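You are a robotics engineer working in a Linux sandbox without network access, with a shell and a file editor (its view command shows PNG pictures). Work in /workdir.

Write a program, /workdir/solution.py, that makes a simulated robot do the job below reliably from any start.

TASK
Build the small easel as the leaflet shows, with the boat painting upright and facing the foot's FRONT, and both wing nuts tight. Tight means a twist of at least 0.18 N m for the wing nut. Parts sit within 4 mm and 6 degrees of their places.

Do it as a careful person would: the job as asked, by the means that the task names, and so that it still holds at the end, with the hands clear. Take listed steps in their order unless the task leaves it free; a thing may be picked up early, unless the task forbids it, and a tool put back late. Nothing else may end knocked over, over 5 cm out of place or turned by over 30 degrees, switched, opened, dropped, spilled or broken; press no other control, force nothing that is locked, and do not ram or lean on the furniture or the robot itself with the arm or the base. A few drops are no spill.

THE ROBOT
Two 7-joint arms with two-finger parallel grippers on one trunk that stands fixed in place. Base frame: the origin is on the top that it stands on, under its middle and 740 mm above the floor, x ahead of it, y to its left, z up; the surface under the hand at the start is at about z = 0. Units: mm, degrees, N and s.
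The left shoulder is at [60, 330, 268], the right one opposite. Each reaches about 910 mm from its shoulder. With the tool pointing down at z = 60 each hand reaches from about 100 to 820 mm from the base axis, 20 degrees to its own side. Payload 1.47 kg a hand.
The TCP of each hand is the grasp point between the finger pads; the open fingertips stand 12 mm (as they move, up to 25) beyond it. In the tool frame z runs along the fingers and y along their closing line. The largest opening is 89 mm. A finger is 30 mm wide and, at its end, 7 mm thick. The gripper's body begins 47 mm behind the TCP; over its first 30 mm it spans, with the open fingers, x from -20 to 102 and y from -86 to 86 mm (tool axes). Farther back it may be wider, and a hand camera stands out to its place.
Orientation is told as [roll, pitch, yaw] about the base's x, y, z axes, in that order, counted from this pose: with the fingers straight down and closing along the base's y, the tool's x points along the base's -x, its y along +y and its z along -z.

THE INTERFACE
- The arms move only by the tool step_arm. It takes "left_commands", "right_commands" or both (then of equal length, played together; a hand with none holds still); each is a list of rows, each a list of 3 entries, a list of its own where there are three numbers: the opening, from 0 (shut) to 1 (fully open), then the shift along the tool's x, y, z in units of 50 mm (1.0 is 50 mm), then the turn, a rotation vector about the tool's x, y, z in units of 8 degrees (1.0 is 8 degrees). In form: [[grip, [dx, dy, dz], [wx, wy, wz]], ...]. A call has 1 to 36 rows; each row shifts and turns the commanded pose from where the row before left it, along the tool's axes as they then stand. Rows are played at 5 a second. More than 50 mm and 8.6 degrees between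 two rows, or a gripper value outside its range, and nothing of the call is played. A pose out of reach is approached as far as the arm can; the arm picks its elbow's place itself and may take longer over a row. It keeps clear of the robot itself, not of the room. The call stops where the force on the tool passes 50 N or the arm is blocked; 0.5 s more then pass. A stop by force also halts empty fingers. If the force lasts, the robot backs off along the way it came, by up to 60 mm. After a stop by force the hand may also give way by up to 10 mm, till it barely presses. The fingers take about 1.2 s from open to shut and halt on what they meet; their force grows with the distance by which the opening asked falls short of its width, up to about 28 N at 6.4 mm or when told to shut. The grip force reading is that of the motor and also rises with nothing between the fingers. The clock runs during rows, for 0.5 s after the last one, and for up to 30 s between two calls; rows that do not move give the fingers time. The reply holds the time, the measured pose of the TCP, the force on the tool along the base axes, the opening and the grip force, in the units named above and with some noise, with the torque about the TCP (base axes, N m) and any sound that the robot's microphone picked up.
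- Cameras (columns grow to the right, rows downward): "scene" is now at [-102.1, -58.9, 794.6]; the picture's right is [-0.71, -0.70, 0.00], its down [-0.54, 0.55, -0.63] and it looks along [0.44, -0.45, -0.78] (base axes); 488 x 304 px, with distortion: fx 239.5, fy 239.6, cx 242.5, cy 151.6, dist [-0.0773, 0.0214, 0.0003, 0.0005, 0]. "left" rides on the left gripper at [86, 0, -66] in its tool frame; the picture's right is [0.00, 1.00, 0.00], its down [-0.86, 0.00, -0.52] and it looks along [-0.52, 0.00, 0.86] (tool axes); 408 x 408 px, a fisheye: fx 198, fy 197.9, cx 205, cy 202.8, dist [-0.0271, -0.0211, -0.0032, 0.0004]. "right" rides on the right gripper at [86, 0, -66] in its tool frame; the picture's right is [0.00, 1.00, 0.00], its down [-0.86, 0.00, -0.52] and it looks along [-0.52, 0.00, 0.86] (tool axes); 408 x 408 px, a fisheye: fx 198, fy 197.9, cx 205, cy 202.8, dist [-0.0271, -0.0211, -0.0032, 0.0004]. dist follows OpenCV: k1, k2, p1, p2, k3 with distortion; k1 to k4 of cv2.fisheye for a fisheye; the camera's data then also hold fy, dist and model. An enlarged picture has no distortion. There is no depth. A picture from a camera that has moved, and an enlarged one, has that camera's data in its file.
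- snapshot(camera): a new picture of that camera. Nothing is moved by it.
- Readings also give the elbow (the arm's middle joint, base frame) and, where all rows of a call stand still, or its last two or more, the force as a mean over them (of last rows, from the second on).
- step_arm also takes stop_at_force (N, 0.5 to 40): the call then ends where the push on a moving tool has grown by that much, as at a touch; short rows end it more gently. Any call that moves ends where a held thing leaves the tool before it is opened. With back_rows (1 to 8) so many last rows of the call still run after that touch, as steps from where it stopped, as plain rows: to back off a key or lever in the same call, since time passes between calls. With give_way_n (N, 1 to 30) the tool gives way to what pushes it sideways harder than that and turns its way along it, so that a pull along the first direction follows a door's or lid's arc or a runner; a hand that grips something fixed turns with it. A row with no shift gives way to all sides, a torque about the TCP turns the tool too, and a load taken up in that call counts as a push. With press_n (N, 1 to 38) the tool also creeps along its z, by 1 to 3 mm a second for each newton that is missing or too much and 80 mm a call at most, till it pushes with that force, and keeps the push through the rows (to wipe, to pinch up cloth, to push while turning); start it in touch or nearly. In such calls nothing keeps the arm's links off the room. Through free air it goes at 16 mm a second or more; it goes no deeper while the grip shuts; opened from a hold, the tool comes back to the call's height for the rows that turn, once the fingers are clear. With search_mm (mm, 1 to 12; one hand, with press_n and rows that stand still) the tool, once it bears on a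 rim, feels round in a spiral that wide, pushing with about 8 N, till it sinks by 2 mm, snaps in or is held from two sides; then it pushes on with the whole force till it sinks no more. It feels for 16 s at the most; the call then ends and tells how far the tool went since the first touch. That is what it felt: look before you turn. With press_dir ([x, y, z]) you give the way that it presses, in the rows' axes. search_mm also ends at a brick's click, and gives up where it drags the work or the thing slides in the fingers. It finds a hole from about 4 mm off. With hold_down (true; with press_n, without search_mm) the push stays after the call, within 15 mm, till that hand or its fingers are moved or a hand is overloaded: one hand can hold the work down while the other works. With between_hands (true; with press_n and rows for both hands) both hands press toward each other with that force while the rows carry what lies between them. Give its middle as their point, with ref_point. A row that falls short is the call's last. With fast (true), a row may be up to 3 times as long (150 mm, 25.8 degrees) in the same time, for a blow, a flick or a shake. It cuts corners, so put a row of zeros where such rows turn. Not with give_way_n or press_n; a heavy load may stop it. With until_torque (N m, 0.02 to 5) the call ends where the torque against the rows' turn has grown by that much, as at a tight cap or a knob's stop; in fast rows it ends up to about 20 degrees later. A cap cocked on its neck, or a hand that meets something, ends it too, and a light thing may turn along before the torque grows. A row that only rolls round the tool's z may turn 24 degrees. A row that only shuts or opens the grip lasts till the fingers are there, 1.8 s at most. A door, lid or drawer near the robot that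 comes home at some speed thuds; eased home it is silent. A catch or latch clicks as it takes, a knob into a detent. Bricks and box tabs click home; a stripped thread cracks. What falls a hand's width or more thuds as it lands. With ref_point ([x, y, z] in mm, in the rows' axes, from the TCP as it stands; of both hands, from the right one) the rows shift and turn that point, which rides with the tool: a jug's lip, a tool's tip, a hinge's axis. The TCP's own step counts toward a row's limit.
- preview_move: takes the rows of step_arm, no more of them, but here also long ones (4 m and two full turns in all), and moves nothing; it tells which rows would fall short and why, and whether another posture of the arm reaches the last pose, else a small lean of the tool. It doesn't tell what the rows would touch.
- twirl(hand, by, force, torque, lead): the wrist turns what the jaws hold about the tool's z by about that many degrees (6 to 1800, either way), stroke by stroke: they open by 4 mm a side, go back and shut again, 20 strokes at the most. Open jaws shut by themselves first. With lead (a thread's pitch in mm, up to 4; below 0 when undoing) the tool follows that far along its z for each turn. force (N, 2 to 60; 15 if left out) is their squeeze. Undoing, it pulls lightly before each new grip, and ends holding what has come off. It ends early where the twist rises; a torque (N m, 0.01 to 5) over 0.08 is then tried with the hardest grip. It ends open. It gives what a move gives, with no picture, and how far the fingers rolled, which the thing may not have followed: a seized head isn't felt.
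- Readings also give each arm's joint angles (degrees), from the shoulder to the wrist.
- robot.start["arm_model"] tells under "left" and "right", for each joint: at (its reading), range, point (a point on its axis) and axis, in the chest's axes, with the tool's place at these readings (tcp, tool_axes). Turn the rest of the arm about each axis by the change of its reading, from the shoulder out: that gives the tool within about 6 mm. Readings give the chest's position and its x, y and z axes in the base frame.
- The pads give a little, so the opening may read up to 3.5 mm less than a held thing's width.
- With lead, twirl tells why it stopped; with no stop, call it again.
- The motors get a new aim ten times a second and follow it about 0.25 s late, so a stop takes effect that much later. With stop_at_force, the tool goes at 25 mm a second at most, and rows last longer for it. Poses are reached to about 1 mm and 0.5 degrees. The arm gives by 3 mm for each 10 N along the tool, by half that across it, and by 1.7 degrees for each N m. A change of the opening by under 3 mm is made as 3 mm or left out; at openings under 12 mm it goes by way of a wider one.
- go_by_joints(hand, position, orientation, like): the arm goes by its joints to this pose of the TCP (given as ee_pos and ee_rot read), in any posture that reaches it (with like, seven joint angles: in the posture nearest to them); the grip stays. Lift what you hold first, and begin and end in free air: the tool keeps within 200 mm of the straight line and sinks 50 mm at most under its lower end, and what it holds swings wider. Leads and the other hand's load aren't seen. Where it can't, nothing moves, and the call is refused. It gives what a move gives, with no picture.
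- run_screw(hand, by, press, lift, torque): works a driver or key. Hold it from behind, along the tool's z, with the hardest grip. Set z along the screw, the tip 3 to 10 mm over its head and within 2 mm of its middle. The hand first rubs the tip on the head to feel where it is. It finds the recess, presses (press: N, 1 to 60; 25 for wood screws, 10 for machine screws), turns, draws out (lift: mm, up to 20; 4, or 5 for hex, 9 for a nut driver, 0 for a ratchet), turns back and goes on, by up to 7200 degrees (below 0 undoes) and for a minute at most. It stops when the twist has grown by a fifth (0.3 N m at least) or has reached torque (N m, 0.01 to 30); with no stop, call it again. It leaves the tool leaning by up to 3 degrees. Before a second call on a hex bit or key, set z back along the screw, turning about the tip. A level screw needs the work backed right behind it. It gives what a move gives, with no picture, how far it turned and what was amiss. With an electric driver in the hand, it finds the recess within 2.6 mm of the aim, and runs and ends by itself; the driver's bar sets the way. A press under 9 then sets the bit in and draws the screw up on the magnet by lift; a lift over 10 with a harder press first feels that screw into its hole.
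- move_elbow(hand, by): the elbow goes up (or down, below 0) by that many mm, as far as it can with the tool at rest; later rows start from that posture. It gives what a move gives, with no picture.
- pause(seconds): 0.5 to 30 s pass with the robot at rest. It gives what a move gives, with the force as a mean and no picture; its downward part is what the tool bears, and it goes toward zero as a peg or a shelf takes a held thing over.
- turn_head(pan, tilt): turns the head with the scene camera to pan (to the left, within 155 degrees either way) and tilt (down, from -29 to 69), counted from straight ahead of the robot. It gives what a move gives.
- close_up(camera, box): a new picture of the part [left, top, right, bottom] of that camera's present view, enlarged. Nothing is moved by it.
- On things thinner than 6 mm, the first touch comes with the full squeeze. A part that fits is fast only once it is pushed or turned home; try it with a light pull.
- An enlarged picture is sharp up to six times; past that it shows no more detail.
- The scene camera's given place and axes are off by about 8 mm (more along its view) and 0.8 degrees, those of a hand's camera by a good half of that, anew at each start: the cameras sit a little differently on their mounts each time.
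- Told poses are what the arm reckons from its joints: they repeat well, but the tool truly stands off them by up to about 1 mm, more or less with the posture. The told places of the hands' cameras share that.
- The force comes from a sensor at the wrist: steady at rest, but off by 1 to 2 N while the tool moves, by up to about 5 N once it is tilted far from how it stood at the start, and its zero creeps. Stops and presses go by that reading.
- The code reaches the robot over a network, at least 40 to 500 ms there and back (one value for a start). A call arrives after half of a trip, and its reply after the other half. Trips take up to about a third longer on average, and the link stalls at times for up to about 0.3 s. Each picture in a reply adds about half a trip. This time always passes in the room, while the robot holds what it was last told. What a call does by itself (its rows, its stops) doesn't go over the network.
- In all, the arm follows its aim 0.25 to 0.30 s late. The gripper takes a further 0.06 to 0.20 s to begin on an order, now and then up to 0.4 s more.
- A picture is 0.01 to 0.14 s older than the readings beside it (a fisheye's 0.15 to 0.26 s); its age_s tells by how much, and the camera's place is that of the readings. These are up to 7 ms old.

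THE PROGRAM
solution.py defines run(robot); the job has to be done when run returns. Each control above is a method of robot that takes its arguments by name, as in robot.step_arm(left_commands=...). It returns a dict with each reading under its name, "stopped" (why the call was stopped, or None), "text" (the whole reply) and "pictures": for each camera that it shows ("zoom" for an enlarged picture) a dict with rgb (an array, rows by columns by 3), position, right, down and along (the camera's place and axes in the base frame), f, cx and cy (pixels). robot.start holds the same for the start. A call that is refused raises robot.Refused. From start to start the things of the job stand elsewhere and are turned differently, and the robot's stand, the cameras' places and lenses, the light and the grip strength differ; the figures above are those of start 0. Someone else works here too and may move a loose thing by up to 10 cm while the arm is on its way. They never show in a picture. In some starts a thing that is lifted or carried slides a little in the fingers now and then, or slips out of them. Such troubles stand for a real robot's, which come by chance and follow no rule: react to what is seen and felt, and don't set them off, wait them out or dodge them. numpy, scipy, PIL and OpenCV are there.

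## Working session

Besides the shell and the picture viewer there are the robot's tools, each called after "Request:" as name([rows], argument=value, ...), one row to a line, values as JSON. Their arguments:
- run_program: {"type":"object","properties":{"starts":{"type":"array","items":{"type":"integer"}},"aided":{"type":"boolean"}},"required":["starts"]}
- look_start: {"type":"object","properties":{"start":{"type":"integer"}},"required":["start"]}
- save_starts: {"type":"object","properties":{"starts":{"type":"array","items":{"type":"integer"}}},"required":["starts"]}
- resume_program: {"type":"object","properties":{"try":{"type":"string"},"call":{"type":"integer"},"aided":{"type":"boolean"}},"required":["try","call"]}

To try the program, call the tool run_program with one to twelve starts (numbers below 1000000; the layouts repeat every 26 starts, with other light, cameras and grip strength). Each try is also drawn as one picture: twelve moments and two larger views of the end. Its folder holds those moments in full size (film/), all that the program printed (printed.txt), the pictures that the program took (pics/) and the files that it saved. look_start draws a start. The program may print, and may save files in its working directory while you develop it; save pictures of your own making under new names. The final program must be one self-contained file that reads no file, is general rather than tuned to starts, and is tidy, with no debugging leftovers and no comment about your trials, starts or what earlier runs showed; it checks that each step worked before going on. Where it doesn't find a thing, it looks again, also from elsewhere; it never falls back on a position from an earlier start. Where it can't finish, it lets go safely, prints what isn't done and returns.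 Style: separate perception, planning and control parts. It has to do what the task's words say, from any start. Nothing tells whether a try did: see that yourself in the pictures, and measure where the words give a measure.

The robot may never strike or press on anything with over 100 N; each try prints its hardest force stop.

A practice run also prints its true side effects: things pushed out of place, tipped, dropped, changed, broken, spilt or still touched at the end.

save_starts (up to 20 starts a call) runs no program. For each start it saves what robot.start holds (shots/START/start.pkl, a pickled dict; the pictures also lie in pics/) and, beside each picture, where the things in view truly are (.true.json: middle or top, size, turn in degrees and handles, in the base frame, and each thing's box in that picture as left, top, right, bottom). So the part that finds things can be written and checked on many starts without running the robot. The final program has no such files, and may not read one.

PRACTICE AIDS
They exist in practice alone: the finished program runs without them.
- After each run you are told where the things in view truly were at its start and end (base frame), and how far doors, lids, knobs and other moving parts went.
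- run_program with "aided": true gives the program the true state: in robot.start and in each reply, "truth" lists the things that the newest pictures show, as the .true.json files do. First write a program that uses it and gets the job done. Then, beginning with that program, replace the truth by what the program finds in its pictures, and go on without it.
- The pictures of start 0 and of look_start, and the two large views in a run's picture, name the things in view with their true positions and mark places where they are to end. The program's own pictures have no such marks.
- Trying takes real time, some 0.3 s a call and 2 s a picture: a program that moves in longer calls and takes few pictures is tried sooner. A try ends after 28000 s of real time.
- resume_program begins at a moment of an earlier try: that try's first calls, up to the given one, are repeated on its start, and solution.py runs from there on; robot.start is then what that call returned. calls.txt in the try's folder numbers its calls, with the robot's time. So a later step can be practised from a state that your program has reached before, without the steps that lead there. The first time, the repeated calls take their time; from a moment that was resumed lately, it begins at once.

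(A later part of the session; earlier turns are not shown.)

```bash
cd /workdir/dev; cat src/g_planning.py
```

```text
# ======================================================================================
# Planning, part 2: free ways, grasps and places to look from
# ======================================================================================

TABLE = Boxes.of([box(-2000, 2000, -2000, 2000, -100, 0)])
PARKED = np.array([-25.0, -30, 0, 105, 0, 105, -25])
HOVER = 55
SWIVELS = (0, 35, -35, 65, -65)
LIFT = 45
# The poses in which the left hand holds a long part by its end, to roll it over.
CLUTCHES = [pose((335, 55, 190), np.c_[Z, -X, -Y]) @ turn(Z, roll) for roll in range(0, 360, 90)]


def raised(T, height):
    return shift(z=height) @ T


def line(A, B, step=8.0):
    """Poses along the straight way between two poses."""
    distance, angle = apart(A, B)
    return np.array([between(A, B, share) for share in np.linspace(0, 1, int(max(distance / step, angle / 4)) + 2)])


def trunk_boxes(working, idle):
    """What the working arm must not meet of the robot: its own pedestal, the head's mast and the parked arm."""
    pedestals = [box(x - 22, x + 22, y - 22, y + 22, 0, z + 20) for x, y, z in (working.shoulder, idle.shoulder)]
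    parked = idle.links(PARKED) + hand_boxes(WIDEST).at(idle.forward(PARKED)[0])
    return Boxes.of(pedestals + [box(-10, 10, -10, 10, 0, 900)], radius=42) + parked.at(np.eye(4), 22)


def nearest_place(scene, kind, T):
    return min(scene.free_places(kind), key=lambda place: apart(scene.foot.pose @ place, T)[0])


def letting_go(kind, grasp, target):
    """The tool's pose for leaving a thing in the target pose.

    A wing nut that was taken from the side is left tipped on its rim, from where it falls upright.
    """
    tool = target @ grasp.tool
    if kind is not NUT or tool[2, 2] < -0.4:
        return tool
    rim = pose(target[:3, 3] + 8.5 * tool[:3, 2])
    return rim @ turn(np.cross(Z, tool[:3, 2]), 32) @ inverse(rim) @ tool


def tipping(seat, side):
    """The back rail's poses as it hangs tipped over its slots, dips an edge in, squares the foot and is righted."""
    edge = shift(y=8 * side, z=12)
    steps = np.vstack([(15, -2.2, 34), np.linspace((15, -2.2, 10), (15, 1.8, 10), 5),
                       np.linspace((12.5, 1.9, 10), (0, 2.4, 10), 6)])
    return np.array([seat @ shift(y=side * aside, z=height) @ edge @ turn(X, -side * tilt) @ inverse(edge)
                     for tilt, aside, height in steps])


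@dataclass
class Transfer:
    """How to bring a thing to a target pose: the grasp, the jaws' opening round it, and the postures over both ends.

    Without an `entry` posture the thing is not lifted but pulled over the table.
    """

    thing: Thing
    target: np.ndarray
    grasp: Grasp
    opening: float
    hover: np.ndarray
    entry: np.ndarray
    cost: float


@dataclass
class Outlook:
    """A part's turn in a rehearsal: a planner for the scene as it would be then, the part's double, and the cost."""

    planner: 'Planner'
    double: Thing
    cost: float

    def cost_from(self, T, moved=None):
        """The cost of building the part in if it, or another thing of the scene, lay in this pose."""
        scene = self.planner.scene
        moved = moved or self.double
        before = [thing.pose for thing in scene]
        scene.move(moved, T)
        transfer = self.planner.fitting(self.double)
        for thing, earlier in zip(scene, before):
            thing.pose = earlier
        return transfer.cost if transfer else np.inf


class Planner:
    """Plans for one arm among the things on the table."""

    SLACK = 14
    ROOM = 16
    FINGER_ROOM = 18
    AWKWARD = 8

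    def __init__(self, chain, trunk, scene):
        self.chain, self.trunk, self.scene = chain, trunk, scene
        self.fog = Boxes.of([])
        self.known = {}
        self.shunned = []
        self.ground = np.vstack([ring(60, 0, *chain.shoulder[:2] * [1, side]) for side in (1, -1)])[:, :2]

    def among(self, scene):
        """A planner for the same arm at the same table, with other things on it."""
        planner = Planner(self.chain, self.trunk, scene)
        planner.ground = self.ground
        return planner

    def extend_ground(self):
        """The table is sure to reach from the robot's pedestals to wherever a thing has been seen on it."""
        points = np.vstack([self.ground] + [thing.corners[:, :2] for thing in self.scene])
        self.ground = points[ConvexHull(points).vertices]

    def beyond(self, points):
        """How far the points lie outside the sure part of the table."""
        borders = ConvexHull(self.ground).equations
        return (points[..., :2] @ borders[:, :2].T + borders[:, 2]).max(-1)

    def expect_unknown(self, height):
        """Keep off everything up to this height, all round the arm's pedestal, for what may stand there unseen."""
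        sides = [shift(*self.chain.shoulder[:2]) @ turn(Z, angle) for angle in range(0, 360, 90)]
        self.fog = Boxes.of([box(180, 2000, -2000, 2000, 0, height)] if height else []).at(sides)

    def things(self, without=()):
        """The boxes of the table, which comes first, and of the things."""
        wanted = [thing for thing in self.scene if thing not in without]
        return sum((thing.kind.shape.boxes.at(thing.pose, thing.doubt) for thing in wanted), TABLE)

    def obstacles(self, without=()):
        return self.things(without) + self.fog

    def tool_room(self, tools, bulk, obstacles):
        """The room that is left round `bulk`, boxes that ride with the tool, at each of the poses."""
        return bulk.at(tools).gaps(obstacles + self.trunk).reshape(-1, len(bulk.radii)).min(1)

    def arm_room(self, postures, obstacles):
        """The room round the arm's links in each of the postures."""
        count = len(np.atleast_2d(postures))
        return self.chain.links(postures).gaps(obstacles + self.trunk[1:]).reshape(-1, count).min(0)

    def strain(self, postures):
        """A cost that grows toward the joints' limits, the stretched arm and the folded wrist."""
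        q = np.atleast_2d(postures)
        excess = [45 - self.chain.slack(q), 0.5 * (q[:, 3] - 150), 45 - q[:, 3], q[:, 5] - 105, -35 - q[:, 5],
                  0.5 * (np.abs(q[:, 4]) - 75), 0.6 * (22 - np.abs(q[:, 5])), 0.3 * np.abs(q[:, 2])]
        return (np.maximum(excess, 0) / 8).sum(0)

    def allowed(self, postures):
        q = np.atleast_2d(postures)
        return (self.chain.slack(q) > self.SLACK) & (q[:, 3] > 30) & (q[:, 3] < 177) & (q[:, 1] > -80) & (q[:, 5] < 132)

    def can_follow(self, tools, posture, obstacles):
        """The postures in which the arm follows the poses from about this one, or None if it can't."""
        q, reached = self.chain.solve(tools, np.tile(posture, (len(tools), 1)))
        steady = np.abs(np.diff(q, axis=0)).max(initial=0) < 25
        possible = reached.all() and steady and self.allowed(q).all()
        return q if possible and self.arm_room(q, obstacles).min() > 0 else None

    def is_open(self, tools, posture, bulk, obstacles):
        """Whether the arm can follow the poses from about this posture, with a little room round the tool."""
        roomy = self.tool_room(tools, bulk, obstacles).min() > 3
        return roomy and self.can_follow(tools, posture, obstacles) is not None

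    def posture_for(self, tools, obstacles):
        """The easiest posture at the first pose from which the arm can follow all of them, and its strain."""
        best = None, np.inf
        for swivel in SWIVELS:
            options, reached = self.chain.postures(tools[0], swivel)
            ways = [self.can_follow(tools, posture, obstacles) for posture in options[reached]]
            best = min([best] + [(q[0], self.strain(q).max()) for q in ways if q is not None], key=lambda way: way[1])
            if best[1] < self.AWKWARD or not (swivel or reached.any()):
                break
        return best

    def escape(self, tool, bulk, obstacles, posture=None):
        """The end of a short straight way out into free room, or None."""
        here = self.tool_room(tool, bulk, obstacles)[0]
        if here >= self.ROOM:
            return tool
        inward = unit((self.chain.shoulder - tool[:3, 3]) * [1, 1, 0])
        sideways = [unit(Z * rise + side) for rise in (0.7, 0.1) for side in ring(1, 0, count=12)]
        for direction in [Z, -tool[:3, 2], unit(Z + inward)] + sideways:
            tools = np.array([pose(direction * length) @ tool for length in range(0, 260, 5)])
            room = self.tool_room(tools, bulk, obstacles)
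            free = np.argmax(room >= self.ROOM)
            if free and room[:free].min() > min(here - 0.5, 1.5):
                if posture is None:
                    return tools[free]
                first = 0 if self.allowed(posture)[0] else free
                if self.can_follow(tools[first:free + 1], posture, TABLE) is not None:
                    return tools[free]
        return None

    def _waypoints(self, posture):
        """Postures with the tool higher up, nearer to the shoulder or farther off, and to either side."""
        tool = self.chain.forward(posture)[0][0]
        reach = (tool[:3, 3] - self.chain.shoulder) * [1, 1, 0]
        steps = [*itertools.product((50, 110, 180, 260, 340), (0, 0.15, 0.35, -0.4), [0]),
                 *itertools.product((0, 120, 240), (0.03, 0.2), (-110, 110))]
        tools = np.array([pose(Z * rise - share * reach + aside * np.cross(Z, unit(reach))) @ tool
                          for rise, share, aside in steps])
        q, ok = self.chain.solve(tools, np.tile(posture, (len(tools), 1)))
        return q[ok & self.allowed(q)]

    def route(self, start, goal, bulk, obstacles, laden):
        """Postures by way of which the arm gets from one posture to another, or None. A load is kept over the table."""
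        nodes = np.vstack([start, goal, *map(self._waypoints, (start, goal, (start + goal) / 2))])
        tools = self.chain.forward(nodes)[0]
        places = tools[:, :3, 3]
        lengths = np.linalg.norm(nodes[:, None] - nodes, axis=2)
        lengths += 0.3 * np.linalg.norm(places[:, None] - places, axis=2) + 15
        if laden:
            halfway = self.chain.forward((nodes[:, None] + nodes).reshape(-1, 7) / 2)[0]
            halfway = halfway[:, :3, 3].reshape(len(nodes), -1, 3)
            outside = np.maximum(self.beyond(halfway), np.add.outer(*[self.beyond(places) / 2] * 2))
            lengths *= 1 + np.maximum(outside + 40, 0) / 40
        ends_room = self.tool_room(tools[:2], bulk, obstacles)

        def wanted(points):
            away = np.linalg.norm(points[:, None] - places[:2], axis=2)
            return np.minimum(np.minimum(ends_room - 1, 6) + 0.15 * away, self.ROOM).min(1)

        def free(a, b):
            count = int(np.abs(nodes[a] - nodes[b]) @ [12, 12, 6, 8, 4, 5, 2.5] / 22) + 3
            q = np.linspace(nodes[a], nodes[b], count)
            passed = self.chain.forward(q)[0]
            return ((self.tool_room(passed, bulk, obstacles) >= wanted(passed[:, :3, 3])).all()
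                    and self.arm_room(q, obstacles).min() > min(0, self.arm_room(start, obstacles)[0] - 1))

        cramped = self.tool_room(tools, bulk, obstacles) < wanted(places)
        lengths[cramped] = lengths[:, cramped] = np.inf
        checked = set()
        for _ in range(600):
            total, before = dijkstra(lengths, indices=0, return_predecessors=True)
            if not np.isfinite(total[1]):
                break
            path = [1]
            while path[0]:
                path.insert(0, before[path[0]])
            for a, b in sorted(zip(path, path[1:]), key=min):
                if (a, b) not in checked and not free(a, b):
                    lengths[a, b] = lengths[b, a] = np.inf
                    lengths[[a, b]] += 3
                    break
                checked.add((a, b))
            else:
                return nodes[path[1:]]
        return None

    def way(self, start, goal, bulk, obstacles, laden=False):
        """A whole way between two postures: a pose to leave by, postures to pass, and the last pose; or None."""
        ends = []
        for posture in (start, goal):
            tool = self.chain.forward(posture)[0][0]
            clear = self.escape(tool, bulk, obstacles, posture)
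            clear = tool if clear is None else clear
            ends.append((tool, clear, self.chain.solve(clear, posture)[0][0]))
        postures = self.route(ends[0][2], ends[1][2], bulk, obstacles, laden)
        return None if postures is None else (ends[0][1], postures, ends[1][0])

    def _once(self, method, tool, obstacles, *more):
        """The method's result for this tool pose among these obstacles, worked out only once."""
        surroundings = hash(obstacles.frames.tobytes() + obstacles.radii.tobytes())
        key = method.__name__, (tool.round(2) + 0).tobytes(), surroundings
            self.known[key] = method(tool, obstacles, *more)

    def picking(self, tool, obstacles, width):
        """The jaws' opening, the posture over the thing and a cost for taking hold in this pose; or None."""
        if tool[2, 2] > -0.4:
            return None
        if self.tool_room(tool, hand_boxes(width), obstacles)[0] < 0.5:
            return None
        way = line(raised(tool, HOVER), tool)
        for narrowness, spare in enumerate((22, 14, 9, 6)):
            opening = min(width + spare, WIDEST)
            if self.tool_room(way, hand_boxes(opening), obstacles[1:]).min() > min(spare / 4, 3):
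                posture, strain = self.posture_for(way, obstacles)
                return None if posture is None else (opening, posture, strain + narrowness + 12 * abs(tool[2, 1]))
        return None

    def placing(self, tool, obstacles, width, kind, target):
        """The posture over the target and a cost for letting go in this pose; None if it won't do."""
        opened = hand_boxes(min(width + 8, WIDEST))
        if self.tool_room(tool, opened, obstacles)[0] < 0.3:
            return None
        for_good = min(apart(self.scene.foot.pose @ place, target)[0] for place in kind.places) < 5
        if not for_good:
            way = line(raised(tool, HOVER), tool)
        else:
            above = raised(tool, kind.travel)
            way = np.vstack([line(kind.waiting(target) @ inverse(target) @ tool, above), line(above, tool)])
        room = self.tool_room(way, hand_boxes(width), obstacles[1:]).min()
        posture, strain = self.posture_for(way, obstacles) if room > 0.3 else (None, 0)
        bulk = hand_boxes(width) + kind.shape.boxes.at(inverse(tool) @ target)
        if (posture is None or self.escape(tool, opened, obstacles + kind.shape.boxes.at(target)) is None
                or self.escape(way[0], bulk, obstacles, posture) is None):
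            return None
        if kind is NUT and for_good:
            strain += abs(self.chain.roll(posture) + 90) / 15
        return posture, strain + max(0, 4 - room) / 4
< truncated lines 309-325 >
...ol = thing.pose @ grasp.tool
            pick = self._once(self.picking, tool, obstacles, grasp.width)
            if pick:
                yield grasp, pick[0], pick[1], pick[2] + self.wariness(tool)

    def placings(self, kind, grasp, targets, obstacles):
        """The targets at which a thing can be let go from this grasp, each with what `placing` tells."""
        for target in targets:
            tool = letting_go(kind, grasp, target)
            place = self._once(self.placing, tool, obstacles, grasp.width, kind, target)
            if place:
                yield target, place[0], place[1] + self.wariness(tool)

    def transfer(self, thing, targets, grasps):
        """The best way to bring the thing to one of the target poses, or None."""
        obstacles, headroom = self.obstacles([thing]), self.headroom(thing)
        best = None
        for grasp, opening, hover, taking in self.picks(thing, grasps, obstacles) if headroom > 0 else ():
            if best and grasp.cost >= best.cost - 0.3:
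                break
            if not best or grasp.cost + taking < best.cost:
                for target, entry, leaving in self.placings(thing.kind, grasp, targets, obstacles):
                    cost = grasp.cost + taking + leaving + np.abs(hover - entry).max() / 300
                    if not best or cost < best.cost:
                        best = Transfer(thing, target, grasp, opening, hover, entry, cost)
        return best and replace(best, cost=best.cost + self.AWKWARD * (headroom < LIFT))

    def targets(self, kind):
        turns = [turn(Z, angle) for angle in range(0, 360, 20)] if kind is NUT else kind.twins
        return [self.scene.foot.pose @ place @ T for place in self.scene.free_places(kind) for T in turns]

    def fitting(self, thing):
        """The best way to build the thing in from where it lies, or None."""
        return self.transfer(thing, self.targets(thing.kind), thing.kind.grasps)

    def passable(self, transfer):
        """Whether there is a way for the arm between the transfer's ends, with the thing in hand."""
        thing, grasp = transfer.thing, transfer.grasp
        bulk = hand_boxes(grasp.width) + thing.kind.shape.boxes.at(inverse(grasp.tool))
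        return self.way(transfer.hover, transfer.entry, bulk, self.obstacles([thing])) is not None

    def next_fitting(self, kind):
        """The best way to build in any loose part of this kind, or None."""
        for _ in range(6):
            transfers = filter(None, map(self.fitting, self.scene.loose(kind)))
            best = min(transfers, key=lambda transfer: transfer.cost, default=None)
            if best is None or self.passable(best):
                return best
            self.shunned.append((best.target @ best.grasp.tool, 3))
        return None

    def rehearse(self):
        """Go through the remaining steps in thought; returns an outlook for each part, in their order."""
        outlooks = {}
        scene = self.scene.copy()
        for kind in itertools.takewhile(lambda kind: scene.loose(kind), scene.steps_left()):
            planner = self.among(scene)
            transfer = planner.next_fitting(kind)
            nearest = min(scene.loose(kind), key=lambda thing: np.linalg.norm(thing.middle - self.chain.shoulder))
            double = transfer.thing if transfer else nearest
            outlooks[self.scene[scene.index(double)]] = Outlook(planner, double, transfer.cost if transfer else np.inf)
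            place = nearest_place(scene, kind, transfer.target if transfer else double.pose)
            built = Thing(kind, scene.foot.pose @ place, 0.5, place)
            scene = Scene(built if thing is double else replace(thing) for thing in scene)
        return outlooks

    def free_spots(self, thing, reserved, rest):
        """Poses in which the thing would lie clear of the others and of the finished easel, the handiest first."""
        kind, shoulder = thing.kind, self.chain.shoulder
        grid = np.array(list(itertools.product(np.arange(100, 800, 25.0), np.arange(-900, 400, 25.0))))
        reach = np.linalg.norm(grid - shoulder[:2], axis=1)
        lying = np.array([kind.resting(0, 0, yaw, rest) for yaw in range(0, 360 // kind.likeness(rest), 20)])
        spots = np.array([shift(*place) @ lying for place in grid[(reach > 240) & (reach < 700)]]).reshape(-1, 4, 4)
        bounds = np.c_[kind.shape.corners.min(0), kind.shape.corners.max(0)]
        corners = box_corners(bounds) @ spots[:, :3, :3].transpose(0, 2, 1) + spots[:, None, :3, 3]
        spots = spots[self.beyond(corners).max(1) < 0]
        easel = sum((part.shape.boxes.at(self.scene.foot.pose @ part.places, 15) for part in (LEDGE, UPRIGHT)),
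                    self.trunk)
        room = Boxes.of([bounds]).at(spots).gaps(self.obstacles([thing])[1:] + easel + reserved, 50)
        middles = spots[:, :3, :3] @ kind.shape.middle + spots[:, :3, 3]
        effort = (np.linalg.norm(middles - thing.middle, axis=1) / 4 - 3 * room
                  + np.abs(np.linalg.norm(middles - shoulder, axis=1) - 540) / 3)
        order = np.argsort(effort)
        spots = spots[order[room[order] > 12]]
        return [*spots[:12], *spots[12::max(len(spots) // 60, 1)]]

    def carrying(self, thing, outlook, cost, reserved=Boxes.of([])):
        """A way to carry the thing to where building it in costs less than `cost`, or None.

        A cup or a wing nut that lies upside down can only be turned onto its side at first.
        """
        kind, later = thing.kind, outlook.planner
        picks = self.picks(thing, kind.grasps + kind.carries, self.obstacles([thing]))
        grasps = [pick[0] for pick in itertools.islice(picks, 30)]
        targets, obstacles = later.targets(kind), later.obstacles([outlook.double])
        if not any(grasp.cost + effort < cost for grasp in kind.grasps
                   for _, _, effort in later.placings(kind, grasp, targets, obstacles)):
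            return None
        overturned = kind in (NUT, CUP) and thing.pose[2, 2] < -0.4
        best, least = None, np.inf
        for spot in self.free_spots(thing, reserved, int(overturned)) if grasps else ():
            onward = 0 if overturned else outlook.cost_from(spot)
            if onward >= min(cost, least):
                continue
            transfer = self.transfer(thing, [spot @ twin for twin in kind.twins], grasps)
            if transfer and onward + transfer.cost / 2 < least and self.passable(transfer):
                best, least = transfer, onward + transfer.cost / 2 - 0.7
                if least < 2.3:
                    break
        return best

    def laying_down(self, thing, grasp):
        """The posture over a free spot for the thing in hand, and its pose there; or None."""
        spots = [spot @ twin for spot in self.free_spots(thing, Boxes.of([]), 0) for twin in thing.kind.twins]
        ways = itertools.islice(self.placings(thing.kind, grasp, spots, self.obstacles([thing])), 10)
        return next(((entry, target) for target, entry, _ in sorted(ways, key=lambda way: way[2])), None)

    def beside_left_hand(self):
        """A planner that keeps clear of the left hand in all its rolls."""
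        planner = self.among(self.scene)
        planner.fog, planner.shunned = hand_boxes(70).at(CLUTCHES), self.shunned
        return planner

    def handing_over(self, thing):
        """How to bring a long part that lies the wrong way up to where the left hand can take its end; or None."""
        poses = [clutch @ inverse(end.tool) for clutch in CLUTCHES for end in thing.kind.ends]
        targets = [T for T in poses if T[2, :3] @ thing.pose[2, :3] > 0.7]
        return self.beside_left_hand().transfer(thing, targets, thing.kind.rolled) if targets else None

    def taking_back(self, thing, tool):
        """The grasp on a part in the left hand that is nearest to this pose of the tool, or None."""
        planner = self.beside_left_hand()
        picks = planner.picks(thing, thing.kind.grasps + thing.kind.carries, planner.obstacles([thing]))
        grasps = [pick[0] for pick in picks]
        return min(grasps, key=lambda grasp: grasp.cost + apart(tool, thing.pose @ grasp.tool)[1] / 12, default=None)

    def pulls(self, thing, lengths, bends):
        """The ways to pull the thing over the table toward the robot, straight or in a bow of so many degrees a mm."""
        group = self.scene.with_riders(thing)
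        obstacles = self.obstacles(group)
        parts = self.things([other for other in self.scene if other in group or other.kind not in LEAFLET_STEPS])[1:]
        inward = unit((self.chain.shoulder - thing.middle) * [1, 1, 0])
        picks = self.picks(thing, thing.kind.pulls, self.obstacles([thing]))
        for grasp, opening, hover, effort in itertools.islice(picks, 8):
            tool = thing.pose @ grasp.tool
            bulk = sum((other.kind.shape.boxes.at(inverse(tool) @ other.pose) for other in group), hand_boxes(opening))
            room = min(self.tool_room(tool, bulk, obstacles[1:])[0] - 0.5, 8)
            ahead = inward if grasp.closes else unit(-tool[:3, 2] * [1, 1, 0])
            slants, share = ((0, 35, -35, 65, -65), 1) if grasp.closes else ((0, 14, -14), 0.45)
            for slant, curl in itertools.product(slants, share * np.array(bends)):
                for length in lengths:
                    step = apply(turn(Z, slant + curl * length / 2), ahead) * length
                    moved = pose(thing.middle + step) @ turn(Z, curl * length) @ pose(-thing.middle)
                    way = line(tool, moved @ tool, 15)
                    if unit(step) @ inward < 0.3 or self.tool_room(way, bulk, obstacles[1:]).min() < room:
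                        break
                    crowding = thing.kind.shape.boxes.at(moved @ thing.pose).gaps(parts).min() < self.FINGER_ROOM
                    if not crowding and self.can_follow(way, hover, obstacles) is not None:
                        cost = grasp.cost + effort + length / 60 + 0.7 * bool(slant) + 0.7 * bool(curl)
                        yield Transfer(thing, moved @ thing.pose, grasp, opening, hover, None, cost)

    def pulling(self, thing, outlook):
        """The best pull after which a far part can be built in, or at least be lifted; or None."""
        obstacles = self.obstacles([thing])
        best, least = None, outlook.cost - 3
        for pull in sorted(self.pulls(thing, range(30, 220, 30), (0, 0.4, -0.4)), key=lambda pull: pull.cost):
            if pull.cost / 2 > least - 0.5:
                break
            picks = self.picks(replace(thing, pose=pull.target), thing.kind.grasps + thing.kind.carries, obstacles)
            lifting = min((grasp.cost + effort for grasp, _, _, effort in itertools.islice(picks, 4)), default=np.inf)
            cost = min(outlook.cost_from(pull.target), self.AWKWARD + lifting) + pull.cost / 2
            if cost < least:
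                best, least = pull, cost
        return best

    def pulling_easel(self, outlook):
        """A short pull on the easel's foot that brings a part's place within reach, or None."""
        pulls = list(self.pulls(self.scene.foot, [42], (0, 0.3, -0.3, 0.58, -0.58)))
        costs = [outlook.cost_from(pull.target, outlook.planner.scene.foot) + pull.cost / 4 for pull in pulls]
        return pulls[np.argmin(costs)] if min(costs, default=np.inf) < outlook.cost else None

    def room_needed(self, thing, outlooks):
        """The room that has to be free for the fingers round a part or, if it lies far off, for pulling it nearer."""
        alone = Scene(other for other in self.scene if other is thing or other not in outlooks)
        pull = self.among(alone).pulling(thing, outlooks[thing])
        if pull is None:
            return thing.kind.shape.boxes.at(thing.pose, self.FINGER_ROOM)
        moving = hand_boxes(pull.opening).at(pull.grasp.tool) + thing.kind.shape.boxes
        way = moving.at(line(thing.pose, pull.target, 20), 10)
        return way + thing.kind.shape.boxes.at(pull.target, self.FINGER_ROOM)

    def detour(self, thing, outlooks):
        """The next move that helps a part which could hardly be built in from where it lies, or None."""
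        outlook = outlooks[thing]
        transfer = (self.handing_over(thing) or self.carrying(thing, outlook, outlook.cost - 3)
                    or self.pulling(thing, outlook))
        bearable = outlook.cost < np.inf and not thing.kind.pulls
        if transfer or bearable or outlook.planner.pulling(outlook.double, outlook):
            return transfer
        room = self.room_needed(thing, outlooks)
        in_the_way = [other for other in outlooks
                      if other is not thing and other.kind.shape.boxes.at(other.pose).gaps(room).min() < 0]
        clearings = (self.carrying(other, outlooks[other], 2 * self.AWKWARD, room) for other in in_the_way)
        return next(filter(None, clearings), None)

    def preparation(self):
        """The next move that has to come before the next step, for its sake or a later one's; or None."""
        outlooks = self.rehearse()
        hindered = (thing for thing, outlook in outlooks.items() if outlook.cost > self.AWKWARD)
        transfer = next(filter(None, (self.detour(thing, outlooks) for thing in hindered)), None)
        first = next(iter(outlooks.values()), None)
        return transfer or (self.pulling_easel(first) if first and first.cost == np.inf else None)

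    def regripping(self, nut):
        """How to take hold again of a nut on its stud, with the wrist free to turn it on; or None."""
        picks = self.picks(nut, NUT.grasps, self.obstacles([nut, *self.scene.built(UPRIGHT)]))
        transfers = [Transfer(nut, nut.pose, grasp, opening, hover, None, abs(self.chain.roll(hover) + 10))
                     for grasp, opening, hover, _ in picks]
        return min(transfers, key=lambda transfer: transfer.cost, default=None)

    def stations(self, target, distance, slants, bulk, bearings=range(0, 360, 30)):
        """Postures from which the hand's camera has the target in plain sight, the easiest first.

        A slant is the angle between the line of sight and the vertical; above 0 the tool leans further than the camera.
        """
        obstacles = self.obstacles()
        eyes = np.array([pose(target) @ turn(Z, way) @ pose(axes=TOOL_DOWN) @ turn(Y, 31 - slant)
                         @ pose(axes=CAMERA[:3, :3]) @ shift(z=-distance) for slant in slants for way in bearings])
        tools = eyes @ inverse(CAMERA)
        near = target + unit(eyes[:, :3, 3] - target) * 75
        good = self.tool_room(tools, bulk, obstacles) > self.ROOM
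        good &= capsules(eyes[:, :3, 3], near, 4).gaps(self.things()) > 0
        if not good.any():
            return np.zeros((0, 7))
        q, reached = self.chain.postures(tools[good])
        q = q[reached]
        if len(q):
            q = q[self.allowed(q) & (self.arm_room(q, obstacles) > 5)]
        return q[np.argsort(self.strain(q), kind='stable')]
```

```bash
cd /workdir/dev; cat src/h_control.py src/i_worker.py
```

```text
# ======================================================================================
# Control, part 1: one arm, its jaws and its camera
# ======================================================================================

class Setback(Exception):
    """A move or a step did not go as it should."""


class Arm:
    ROWS_A_CALL = 36

    def __init__(self, robot, hand):
        self.robot, self.hand = robot, hand
        self.readings = robot.start
        self.chain = Chain(robot.start, hand)
        self.lens = View(robot.start['pictures'][hand])
        self.gains = white_balance(self.lens.rgb)
        self.mount = np.eye(4)
        self.grip = 1.0
        self.at_rest = True
        self.aim = self.tool

    def _read(self, name):
        return np.array(self.readings[f'{self.hand}_{name}'], float)

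    @property
    def tool(self):
        turned = Rotation.from_euler('xyz', self._read('ee_rot'), degrees=True).as_matrix()
        return pose(self._read('ee_pos'), turned @ TOOL_DOWN)

    @property
    def posture(self):
        return self._read('joint angles')

    @property
    def roll(self):
        return self.chain.roll(self.posture)

    @property
    def opening(self):
        return float(self._read('gripper_width'))

    @property
    def force(self):
        return self._read('contact_force')

    @property
    def torque(self):
        return self._read('ft_torque')

    def _move(self, control, **arguments):
        """Returns why the move was stopped, or None."""
        self.readings = control(**arguments)
        self.at_rest = False
        return self.readings['stopped']

    def rest(self):
        if not self.at_rest:
            self.readings = self.robot.pause(seconds=0.5)
            self.at_rest = True

    def row(self, motion=np.eye(4)):
        return [self.grip, (motion[:3, 3] / 50).tolist(), (rotation_vector(motion) / 8).tolist()]

    def play(self, rows, **options):
        for first in range(0, len(rows), self.ROWS_A_CALL):
            commands = {f'{self.hand}_commands': rows[first:first + self.ROWS_A_CALL]}
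            stopped = self._move(self.robot.step_arm, **commands, **options)
            if stopped:
                return stopped
        return None

    def follow(self, poses, **options):
        """Lead the tool through the poses, from the pose last aimed at, which is finer than the arm's steps."""
        poses = [self.aim] + list(poses)
        stopped = self.play([self.row(inverse(a) @ b) for a, b in zip(poses, poses[1:])], **options)
        self.aim = poses[-1]
        if stopped:
            way = np.vstack([line(a, b, 0.2) for a, b in zip(poses, poses[1:])])
            misses = np.linalg.norm((way - self.tool)[:, :3] * [30, 30, 30, 1], axis=(1, 2))
            self.aim = way[misses.argmin()] if misses.min() < 1.5 else self.tool
        return stopped

    def glide(self, goal, step=20.0, **options):
        """Move the tool in a straight line, `step` mm a row at most."""
        distance, angle = apart(self.aim, goal)
        count = int(max(distance / step, angle / 6)) + 1
        return self.follow([between(self.aim, goal, (k + 1) / count) for k in range(count)], **options)

    def hold_at(self, goal):
        """Bring the tool to rest at a nearby pose in free air, as closely as the arm can."""
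        for _ in range(3):
            if self.glide(goal, step=10):
                raise Setback('the hand met something')
            self.rest()
            distance, angle = apart(self.tool, goal)
            if distance < 1.0 and angle < 0.6:
                return
            print('resync', round(distance, 2), round(angle, 2))  # DEV
            self.aim = self.tool
        if distance > 2.5 or angle > 1.5:
            raise Setback('the arm falls short of its aim')

    def swing(self, posture):
        """Go by the joints, in pieces short enough for the way to be the planned one."""
        start = self.posture
        pieces = int(np.max(np.abs(posture - start) / [35, 30, 35, 35, 60, 50, 100])) + 1
        for first, last in itertools.pairwise(np.linspace(start, posture, pieces + 1)):
            tools = self.chain.forward(np.linspace(first, last, int(np.abs(last - first).max() / 2.5) + 2))[0]
            angles = Rotation.from_matrix(tools[-1, :3, :3] @ TOOL_DOWN).as_euler('xyz', degrees=True)
            before, self.aim = self.aim, tools[-1]
            try:
                stopped = self._move(self.robot.go_by_joints, hand=self.hand, position=tools[-1, :3, 3].tolist(),
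                                     orientation=angles.tolist(), like=last.tolist())
            except self.robot.Refused:
                print('REFUSED', first.round(), last.round())  # DEV
                self.aim = before
                stopped = self.follow(tools[1:])
            if stopped:
                self.aim = self.tool
                raise Setback(f'the arm was stopped on its way: {stopped}')

    def jaws(self, opening):
        self.grip = float(np.clip(opening / WIDEST, 0, 1))
        self.play([self.row()])

    def _view(self, picture):
        balanced = np.uint8(np.clip(picture['rgb'] * self.gains + 0.5, 0, 255))
        return View(dict(picture, rgb=balanced), self.mount, [(hand_shape(round(self.opening)), self.tool)])

    def snapshot(self):
        self.rest()
        return self._view(self.robot.snapshot(camera=self.hand)['pictures'][self.hand])

    def close_up(self, points, margin=8):
        """An enlarged picture of the part of the view where the points lie."""
        self.rest()
        pixels = self.lens.pixels(apply(inverse(self.tool @ CAMERA @ self.mount), points))
        pixels = np.clip(pixels, 30, self.lens.size - 30)
        half = np.clip(np.ptp(pixels, axis=0).max() / 2 + margin, 30, 140)
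        middle = np.clip((pixels.min(0) + pixels.max(0)) / 2, half + 8, self.lens.size - half - 8)
        frame = np.r_[middle - half, middle + half].round().astype(int).tolist()
        return self._view(self.robot.close_up(camera=self.hand, box=frame)['pictures']['zoom'])


# ======================================================================================
# Control, part 2: getting about, looking, taking and putting down
# ======================================================================================

# How far a thing may have moved in the fingers, and how much better a picture must bear that out to be believed.
SLIDES = [([0.6, 0.5, 0.6, 0.3, 0.4, 0.3], 0), ([0.7, 0.6, 5, 0.4, 4, 0.3], 0.04), ([6, 0.7, 6, 0.5, 6, 0.5], 0.1)]
SWINGS = [([0.5, 0.5, 0.3, 0.3, 2.5, 0.3], 0)]


class Worker:
    """The working arm, with what it knows of the things on the table."""

    def __init__(self, robot):
        self.arm, self.idle = Arm(robot, 'right'), Arm(robot, 'left')
        self.scene = Scene()
        self.planner = Planner(self.arm.chain, trunk_boxes(self.arm.chain, self.idle.chain), self.scene)
        self.held = self.hold = None
        self.way_out, self.way_back = [], None
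        self.parked = False

    @property
    def bulk(self):
        hand = hand_boxes(round(self.arm.opening))
        return hand + self.held.kind.shape.boxes.at(inverse(self.hold.tool)) if self.held else hand

    # ---- getting about

    def travel(self, posture):
        arm = self.arm
        way = self.planner.way(arm.posture, posture, self.bulk, self.planner.obstacles([self.held]), bool(self.held))
        if way is None:
            raise Setback('there is no free way for the arm')
        departure, postures, arrival = way
        self.glide(departure)
        for posture in postures:
            arm.swing(posture)
            self.check_hold()
        self.glide(arrival)

    def glide(self, goal, **options):
        distance, angle = apart(self.arm.aim, goal)
        stopped = self.arm.glide(goal, **options) if distance > 1.5 or angle > 1 else None
        self.check_hold()
        if stopped:
            raise Setback(f'the hand was stopped: {stopped}')

    def visit(self, target, distance, slants, **choice):
        """Go where the camera sees the target; tells whether there is such a place."""
        postures = self.planner.stations(target, distance, slants, self.bulk, **choice)
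        if not len(postures):
            return False
        effort = self.planner.strain(postures) + np.abs(postures - self.arm.posture).max(1) / 40
        self.travel(postures[effort.argmin()])
        return True

    # ---- looking

    def pictures(self, *spots, wide=True):
        """A wide picture, and a close-up of each set of points."""
        views = [self.arm.snapshot()] if wide else []
        views += [self.arm.close_up(points) for points in spots]
        for view in views if self.held else ():
            view.blockers.append((self.held.kind.shape, self.arm.tool @ inverse(self.hold.tool)))
        return views

    def sight(self, thing, around, wide=True):
        """Measure a thing from where the hand is; tells whether it is about where it was thought to be."""
        points = apply(thing.pose, thing.kind.shape.edges[:, :3])
        away = np.linalg.norm(points - around, axis=1)
        views = self.pictures(points[away < max(100, away.min() + 40)], wide=wide)
        fit = locate(thing, views, self.scene, 2 + 1.5 * thing.doubt)
        note('sight', thing, fit, views)  # DEV
        if fit.support < 0.5:
            return False
        self.scene.move(thing, fit.pose)
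        thing.doubt = min(thing.doubt, 1.0)
        return True

    def measure_hold(self, ways=SLIDES):
        """Measure how the held thing sits between the fingers, and whether it has slid in one of these ways."""
        shape = self.held.kind.shape
        self.arm.rest()
        tool = self.arm.tool
        points = apply(inverse(self.hold.tool), shape.edges[:, :3])
        view = self.arm.close_up(apply(tool, points[points[:, 0] > min(10, points[:, 0].max() - 30)]), margin=20)
        guess, pivot = tool @ inverse(self.hold.tool), tool @ shift(z=fingertip_depth(self.hold.width) - 6)
        pivot = pivot @ turn(Y, np.degrees(np.arctan2(-tool[2, 0], -tool[2, 2])))
        fits = [fit_shape(shape, guess, [view], spread, pivot) for spread, _ in ways]
        print('   ', [(round(float(f.support), 2), round(float(f.merit), 3), pose_twist(inverse(pivot) @ f.pose @ inverse(guess) @ pivot)[::2].round(1).tolist()) for f in fits])  # DEV
        fit = fits[np.argmax([fit.merit - margin for fit, (_, margin) in zip(fits, ways)])]
        self.held.pose = guess  # DEV
        note('hold' if fit is fits[0] else 'SLID', self.held, fit, [view], pivot)  # DEV
        if fit.support < 0.45:
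            raise Setback(f'the {self.held.kind.name} does not sit in the fingers as it should')
        self.held.pose, self.hold = fit.pose, replace(self.hold, tool=inverse(fit.pose) @ tool)

    # ---- taking and putting down

    @property
    def holding(self):
        return self.held is not None and -min(6, self.hold.width / 2) < self.arm.opening - self.hold.width < 2.5

    def check_hold(self):
        if self.held:
            self.held.pose = self.arm.tool @ inverse(self.hold.tool)
            if not self.holding:
                raise Setback(f'the {self.held.kind.name} is not between the fingers')

    def reach_round(self, transfer):
        """Take a last look at the thing, and lower the open fingers round it."""
        arm, thing, grasp = self.arm, transfer.thing, transfer.grasp
        planned = thing.pose @ grasp.tool
        self.travel(transfer.hover)
        arm.jaws(transfer.opening + 10)
        if not self.sight(thing, planned[:3, 3]):
            raise Setback(f'the {thing.kind.name} is not where it was')
        tool = thing.kind.level(thing.pose) @ grasp.tool
        if max(apart(tool, planned)) > 10:
            raise Setback(f'the {thing.kind.name} has moved')
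        arm.jaws(transfer.opening)
        arm.hold_at(raised(tool, 30))
        if arm.glide(tool, stop_at_force=6):
            note('touch', arm.tool[2, 3] - tool[2, 3], arm.force)  # DEV
            if arm.tool[2, 3] > tool[2, 3] + 2.5:
                self.planner.shunned += [(tool @ twin, 3) for twin in HALF_TURN]
                raise Setback(f'the fingers met something over the {thing.kind.name}')
        if not self.sight(thing, tool[:3, 3], wide=False) or apart(thing.pose @ grasp.tool, tool)[0] > 12:
            raise Setback(f'the {thing.kind.name} has moved between the fingers')

    def close_on(self, thing, grasp):
        arm = self.arm
        arm.jaws(0)
        arm.rest()
        grip = inverse(thing.pose) @ arm.tool
        centred = grip @ shift(y=(inverse(grip) @ grasp.tool)[1, 3])
        self.held, self.hold = thing, replace(grasp, tool=pose(centred[:3, 3], grasp.tool[:3, :3]))
        note('closed', arm.opening, arm.force, pose_twist(inverse(grasp.tool) @ grip))  # DEV
        self.check_hold()

    def take(self, transfer):
        thing = transfer.thing
        self.reach_round(transfer)
        headroom = self.planner.headroom(thing)
        if headroom == LIFT and (thing.kind is PAINTING or thing.kind.lowest(thing.pose) < 2):
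            self.way_back = transfer.hover, thing.pose
        self.close_on(thing, transfer.grasp)
        self.glide(raised(self.arm.aim, headroom), step=12)
        drop_test(self, transfer)  # DEV

    def withdraw(self):
        clear = self.planner.escape(self.arm.aim, self.bulk, self.planner.obstacles([self.held]), self.arm.posture)
        self.glide(self.arm.aim @ shift(z=-40) if clear is None else clear, stop_at_force=4)

    def release(self, spare=8):
        """Open the fingers if they are shut, and draw the hand back."""
        if not self.arm.grip:
            self.arm.jaws(self.arm.opening + spare)
        self.held = self.hold = None
        self.way_out, self.way_back = [], None
        self.withdraw()

    def put_down(self, target):
        arm, thing = self.arm, self.held
        tool = letting_go(thing.kind, self.hold, target)
        arm.hold_at(raised(tool, 30))
        arm.glide(raised(tool, -4), step=4, stop_at_force=4)
        arm.rest()
        self.check_hold()
        note('put', pose_twist(inverse(target) @ thing.pose), arm.force)  # DEV
        if arm.tool[2, 3] > tool[2, 3] + 6:
            raise Setback(f'something lies where the {thing.kind.name} was to go')
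        thing.pose, thing.doubt = target, 1.0
        self.release()
        thing.doubt = 4.0
        if not self.sight(thing, self.arm.tool[:3, 3]):
            raise Setback(f'the {thing.kind.name} does not lie as it was meant to')

    def pull(self, transfer):
        arm, thing, grasp = self.arm, transfer.thing, transfer.grasp
        self.reach_round(transfer)
        if grasp.closes:
            arm.jaws(0)
        arm.glide(transfer.target @ grasp.tool, step=6, stop_at_force=20)
        arm.rest()
        note('pulled', arm.force, arm.opening)  # DEV
        slack = pose(unit(grasp.tool[:3, 2] * [1, 1, 0]) * (0 if grasp.closes else 5))
        self.scene.move(thing, thing.kind.level(arm.aim @ inverse(grasp.tool) @ slack))
        arm.jaws(transfer.opening)
        self.glide(raised(thing.pose @ slack @ inverse(thing.pose) @ arm.aim, HOVER))
        thing.doubt = 8.0
        if not self.sight(thing, arm.tool[:3, 3]):
            raise Setback(f'the {thing.kind.name} did not come along')

    def roll_over(self, target):
        """Give the held part to the left hand in this pose, which rolls it the right way up, and take it back."""
        arm, left, thing = self.arm, self.idle, self.held
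        end = min(thing.kind.ends, key=lambda end: apart(target @ end.tool, CLUTCHES[0])[0])
        arm.hold_at(target @ self.hold.tool)
        self.parked = False
        left.swing(left.chain.postures(target @ end.tool @ shift(z=-80))[0][0, 0])
        left.jaws(end.width + 22)
        if left.glide(target @ end.tool, stop_at_force=6):
            raise Setback(f'the left hand met the {thing.kind.name}')
        left.jaws(0)
        if abs(left.opening - end.width) > 4:
            raise Setback(f'the left hand has no hold of the {thing.kind.name}')
        arm.jaws(arm.opening + 22)
        self.held = self.hold = self.way_back = None
        self.glide(raised(arm.aim, 80), stop_at_force=6)
        clutch = max(CLUTCHES, key=lambda clutch: (clutch @ inverse(end.tool))[2, :3] @ thing.kind.rests[0][2, :3])
        left.swing(left.chain.postures(clutch)[0][0, 0])
        thing.pose = clutch @ inverse(end.tool)
        grasp = self.planner.taking_back(thing, arm.aim)
        if grasp is None:
            raise Setback(f'the {thing.kind.name} cannot be taken back from the left hand')
        arm.jaws(grasp.width + 22)
        self.glide(raised(thing.pose @ grasp.tool, HOVER))
        self.glide(thing.pose @ grasp.tool, stop_at_force=6)
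        self.close_on(thing, grasp)
        self.park()
        self.lay_down()

    def park(self):
        """Bring the left arm out of the way; what it alone holds is first lowered to the table."""
        left = self.idle
        if not left.grip and left.opening > 8 and not self.holding:
            left.glide(raised(left.aim, -left.aim[2, 3]), stop_at_force=4)
        left.jaws(WIDEST)
        if left.glide(left.tool @ shift(z=-70), stop_at_force=15):
            raise Setback('the left hand met something as it drew back')
        left.swing(PARKED)
        self.parked = True

    def move(self, transfer):
        """Bring a thing to another place on the table."""
        note('move', transfer.thing.kind.name, transfer.entry is None, transfer.cost, transfer.hover.round())  # DEV
        if transfer.entry is None:
            self.pull(transfer)
            return
        self.take(transfer)
        self.travel(transfer.entry)
        self.measure_hold()
        if transfer.thing.kind.lowest(transfer.target) > HOVER:
            self.roll_over(transfer.target)
        else:
            self.put_down(transfer.target)

    def lay_down(self):
        """Lay the held thing back where it was taken, or else on a free spot."""
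        way, self.way_back = self.way_back or self.planner.laying_down(self.held, self.hold), None
        if way:
            self.travel(way[0])
            self.put_down(way[1])

    def free_hands(self):
        """Park the left arm. Lay down what the right hand still holds, or else just open it and draw it back."""
        self.arm.rest()
        self.arm.aim = self.arm.tool
        if not self.parked:
            self.park()
        way_out, self.way_out = self.way_out, []
        for tool in way_out if self.holding else ():
            self.glide(tool, stop_at_force=15)
        if self.holding:
            with contextlib.suppress(Setback):
                self.lay_down()
        if self.holding:
            self.arm.glide(raised(self.arm.aim, -self.arm.aim[2, 3]), stop_at_force=4)
        if self.held:
            self.scene.remove(self.held)
        self.release()
```

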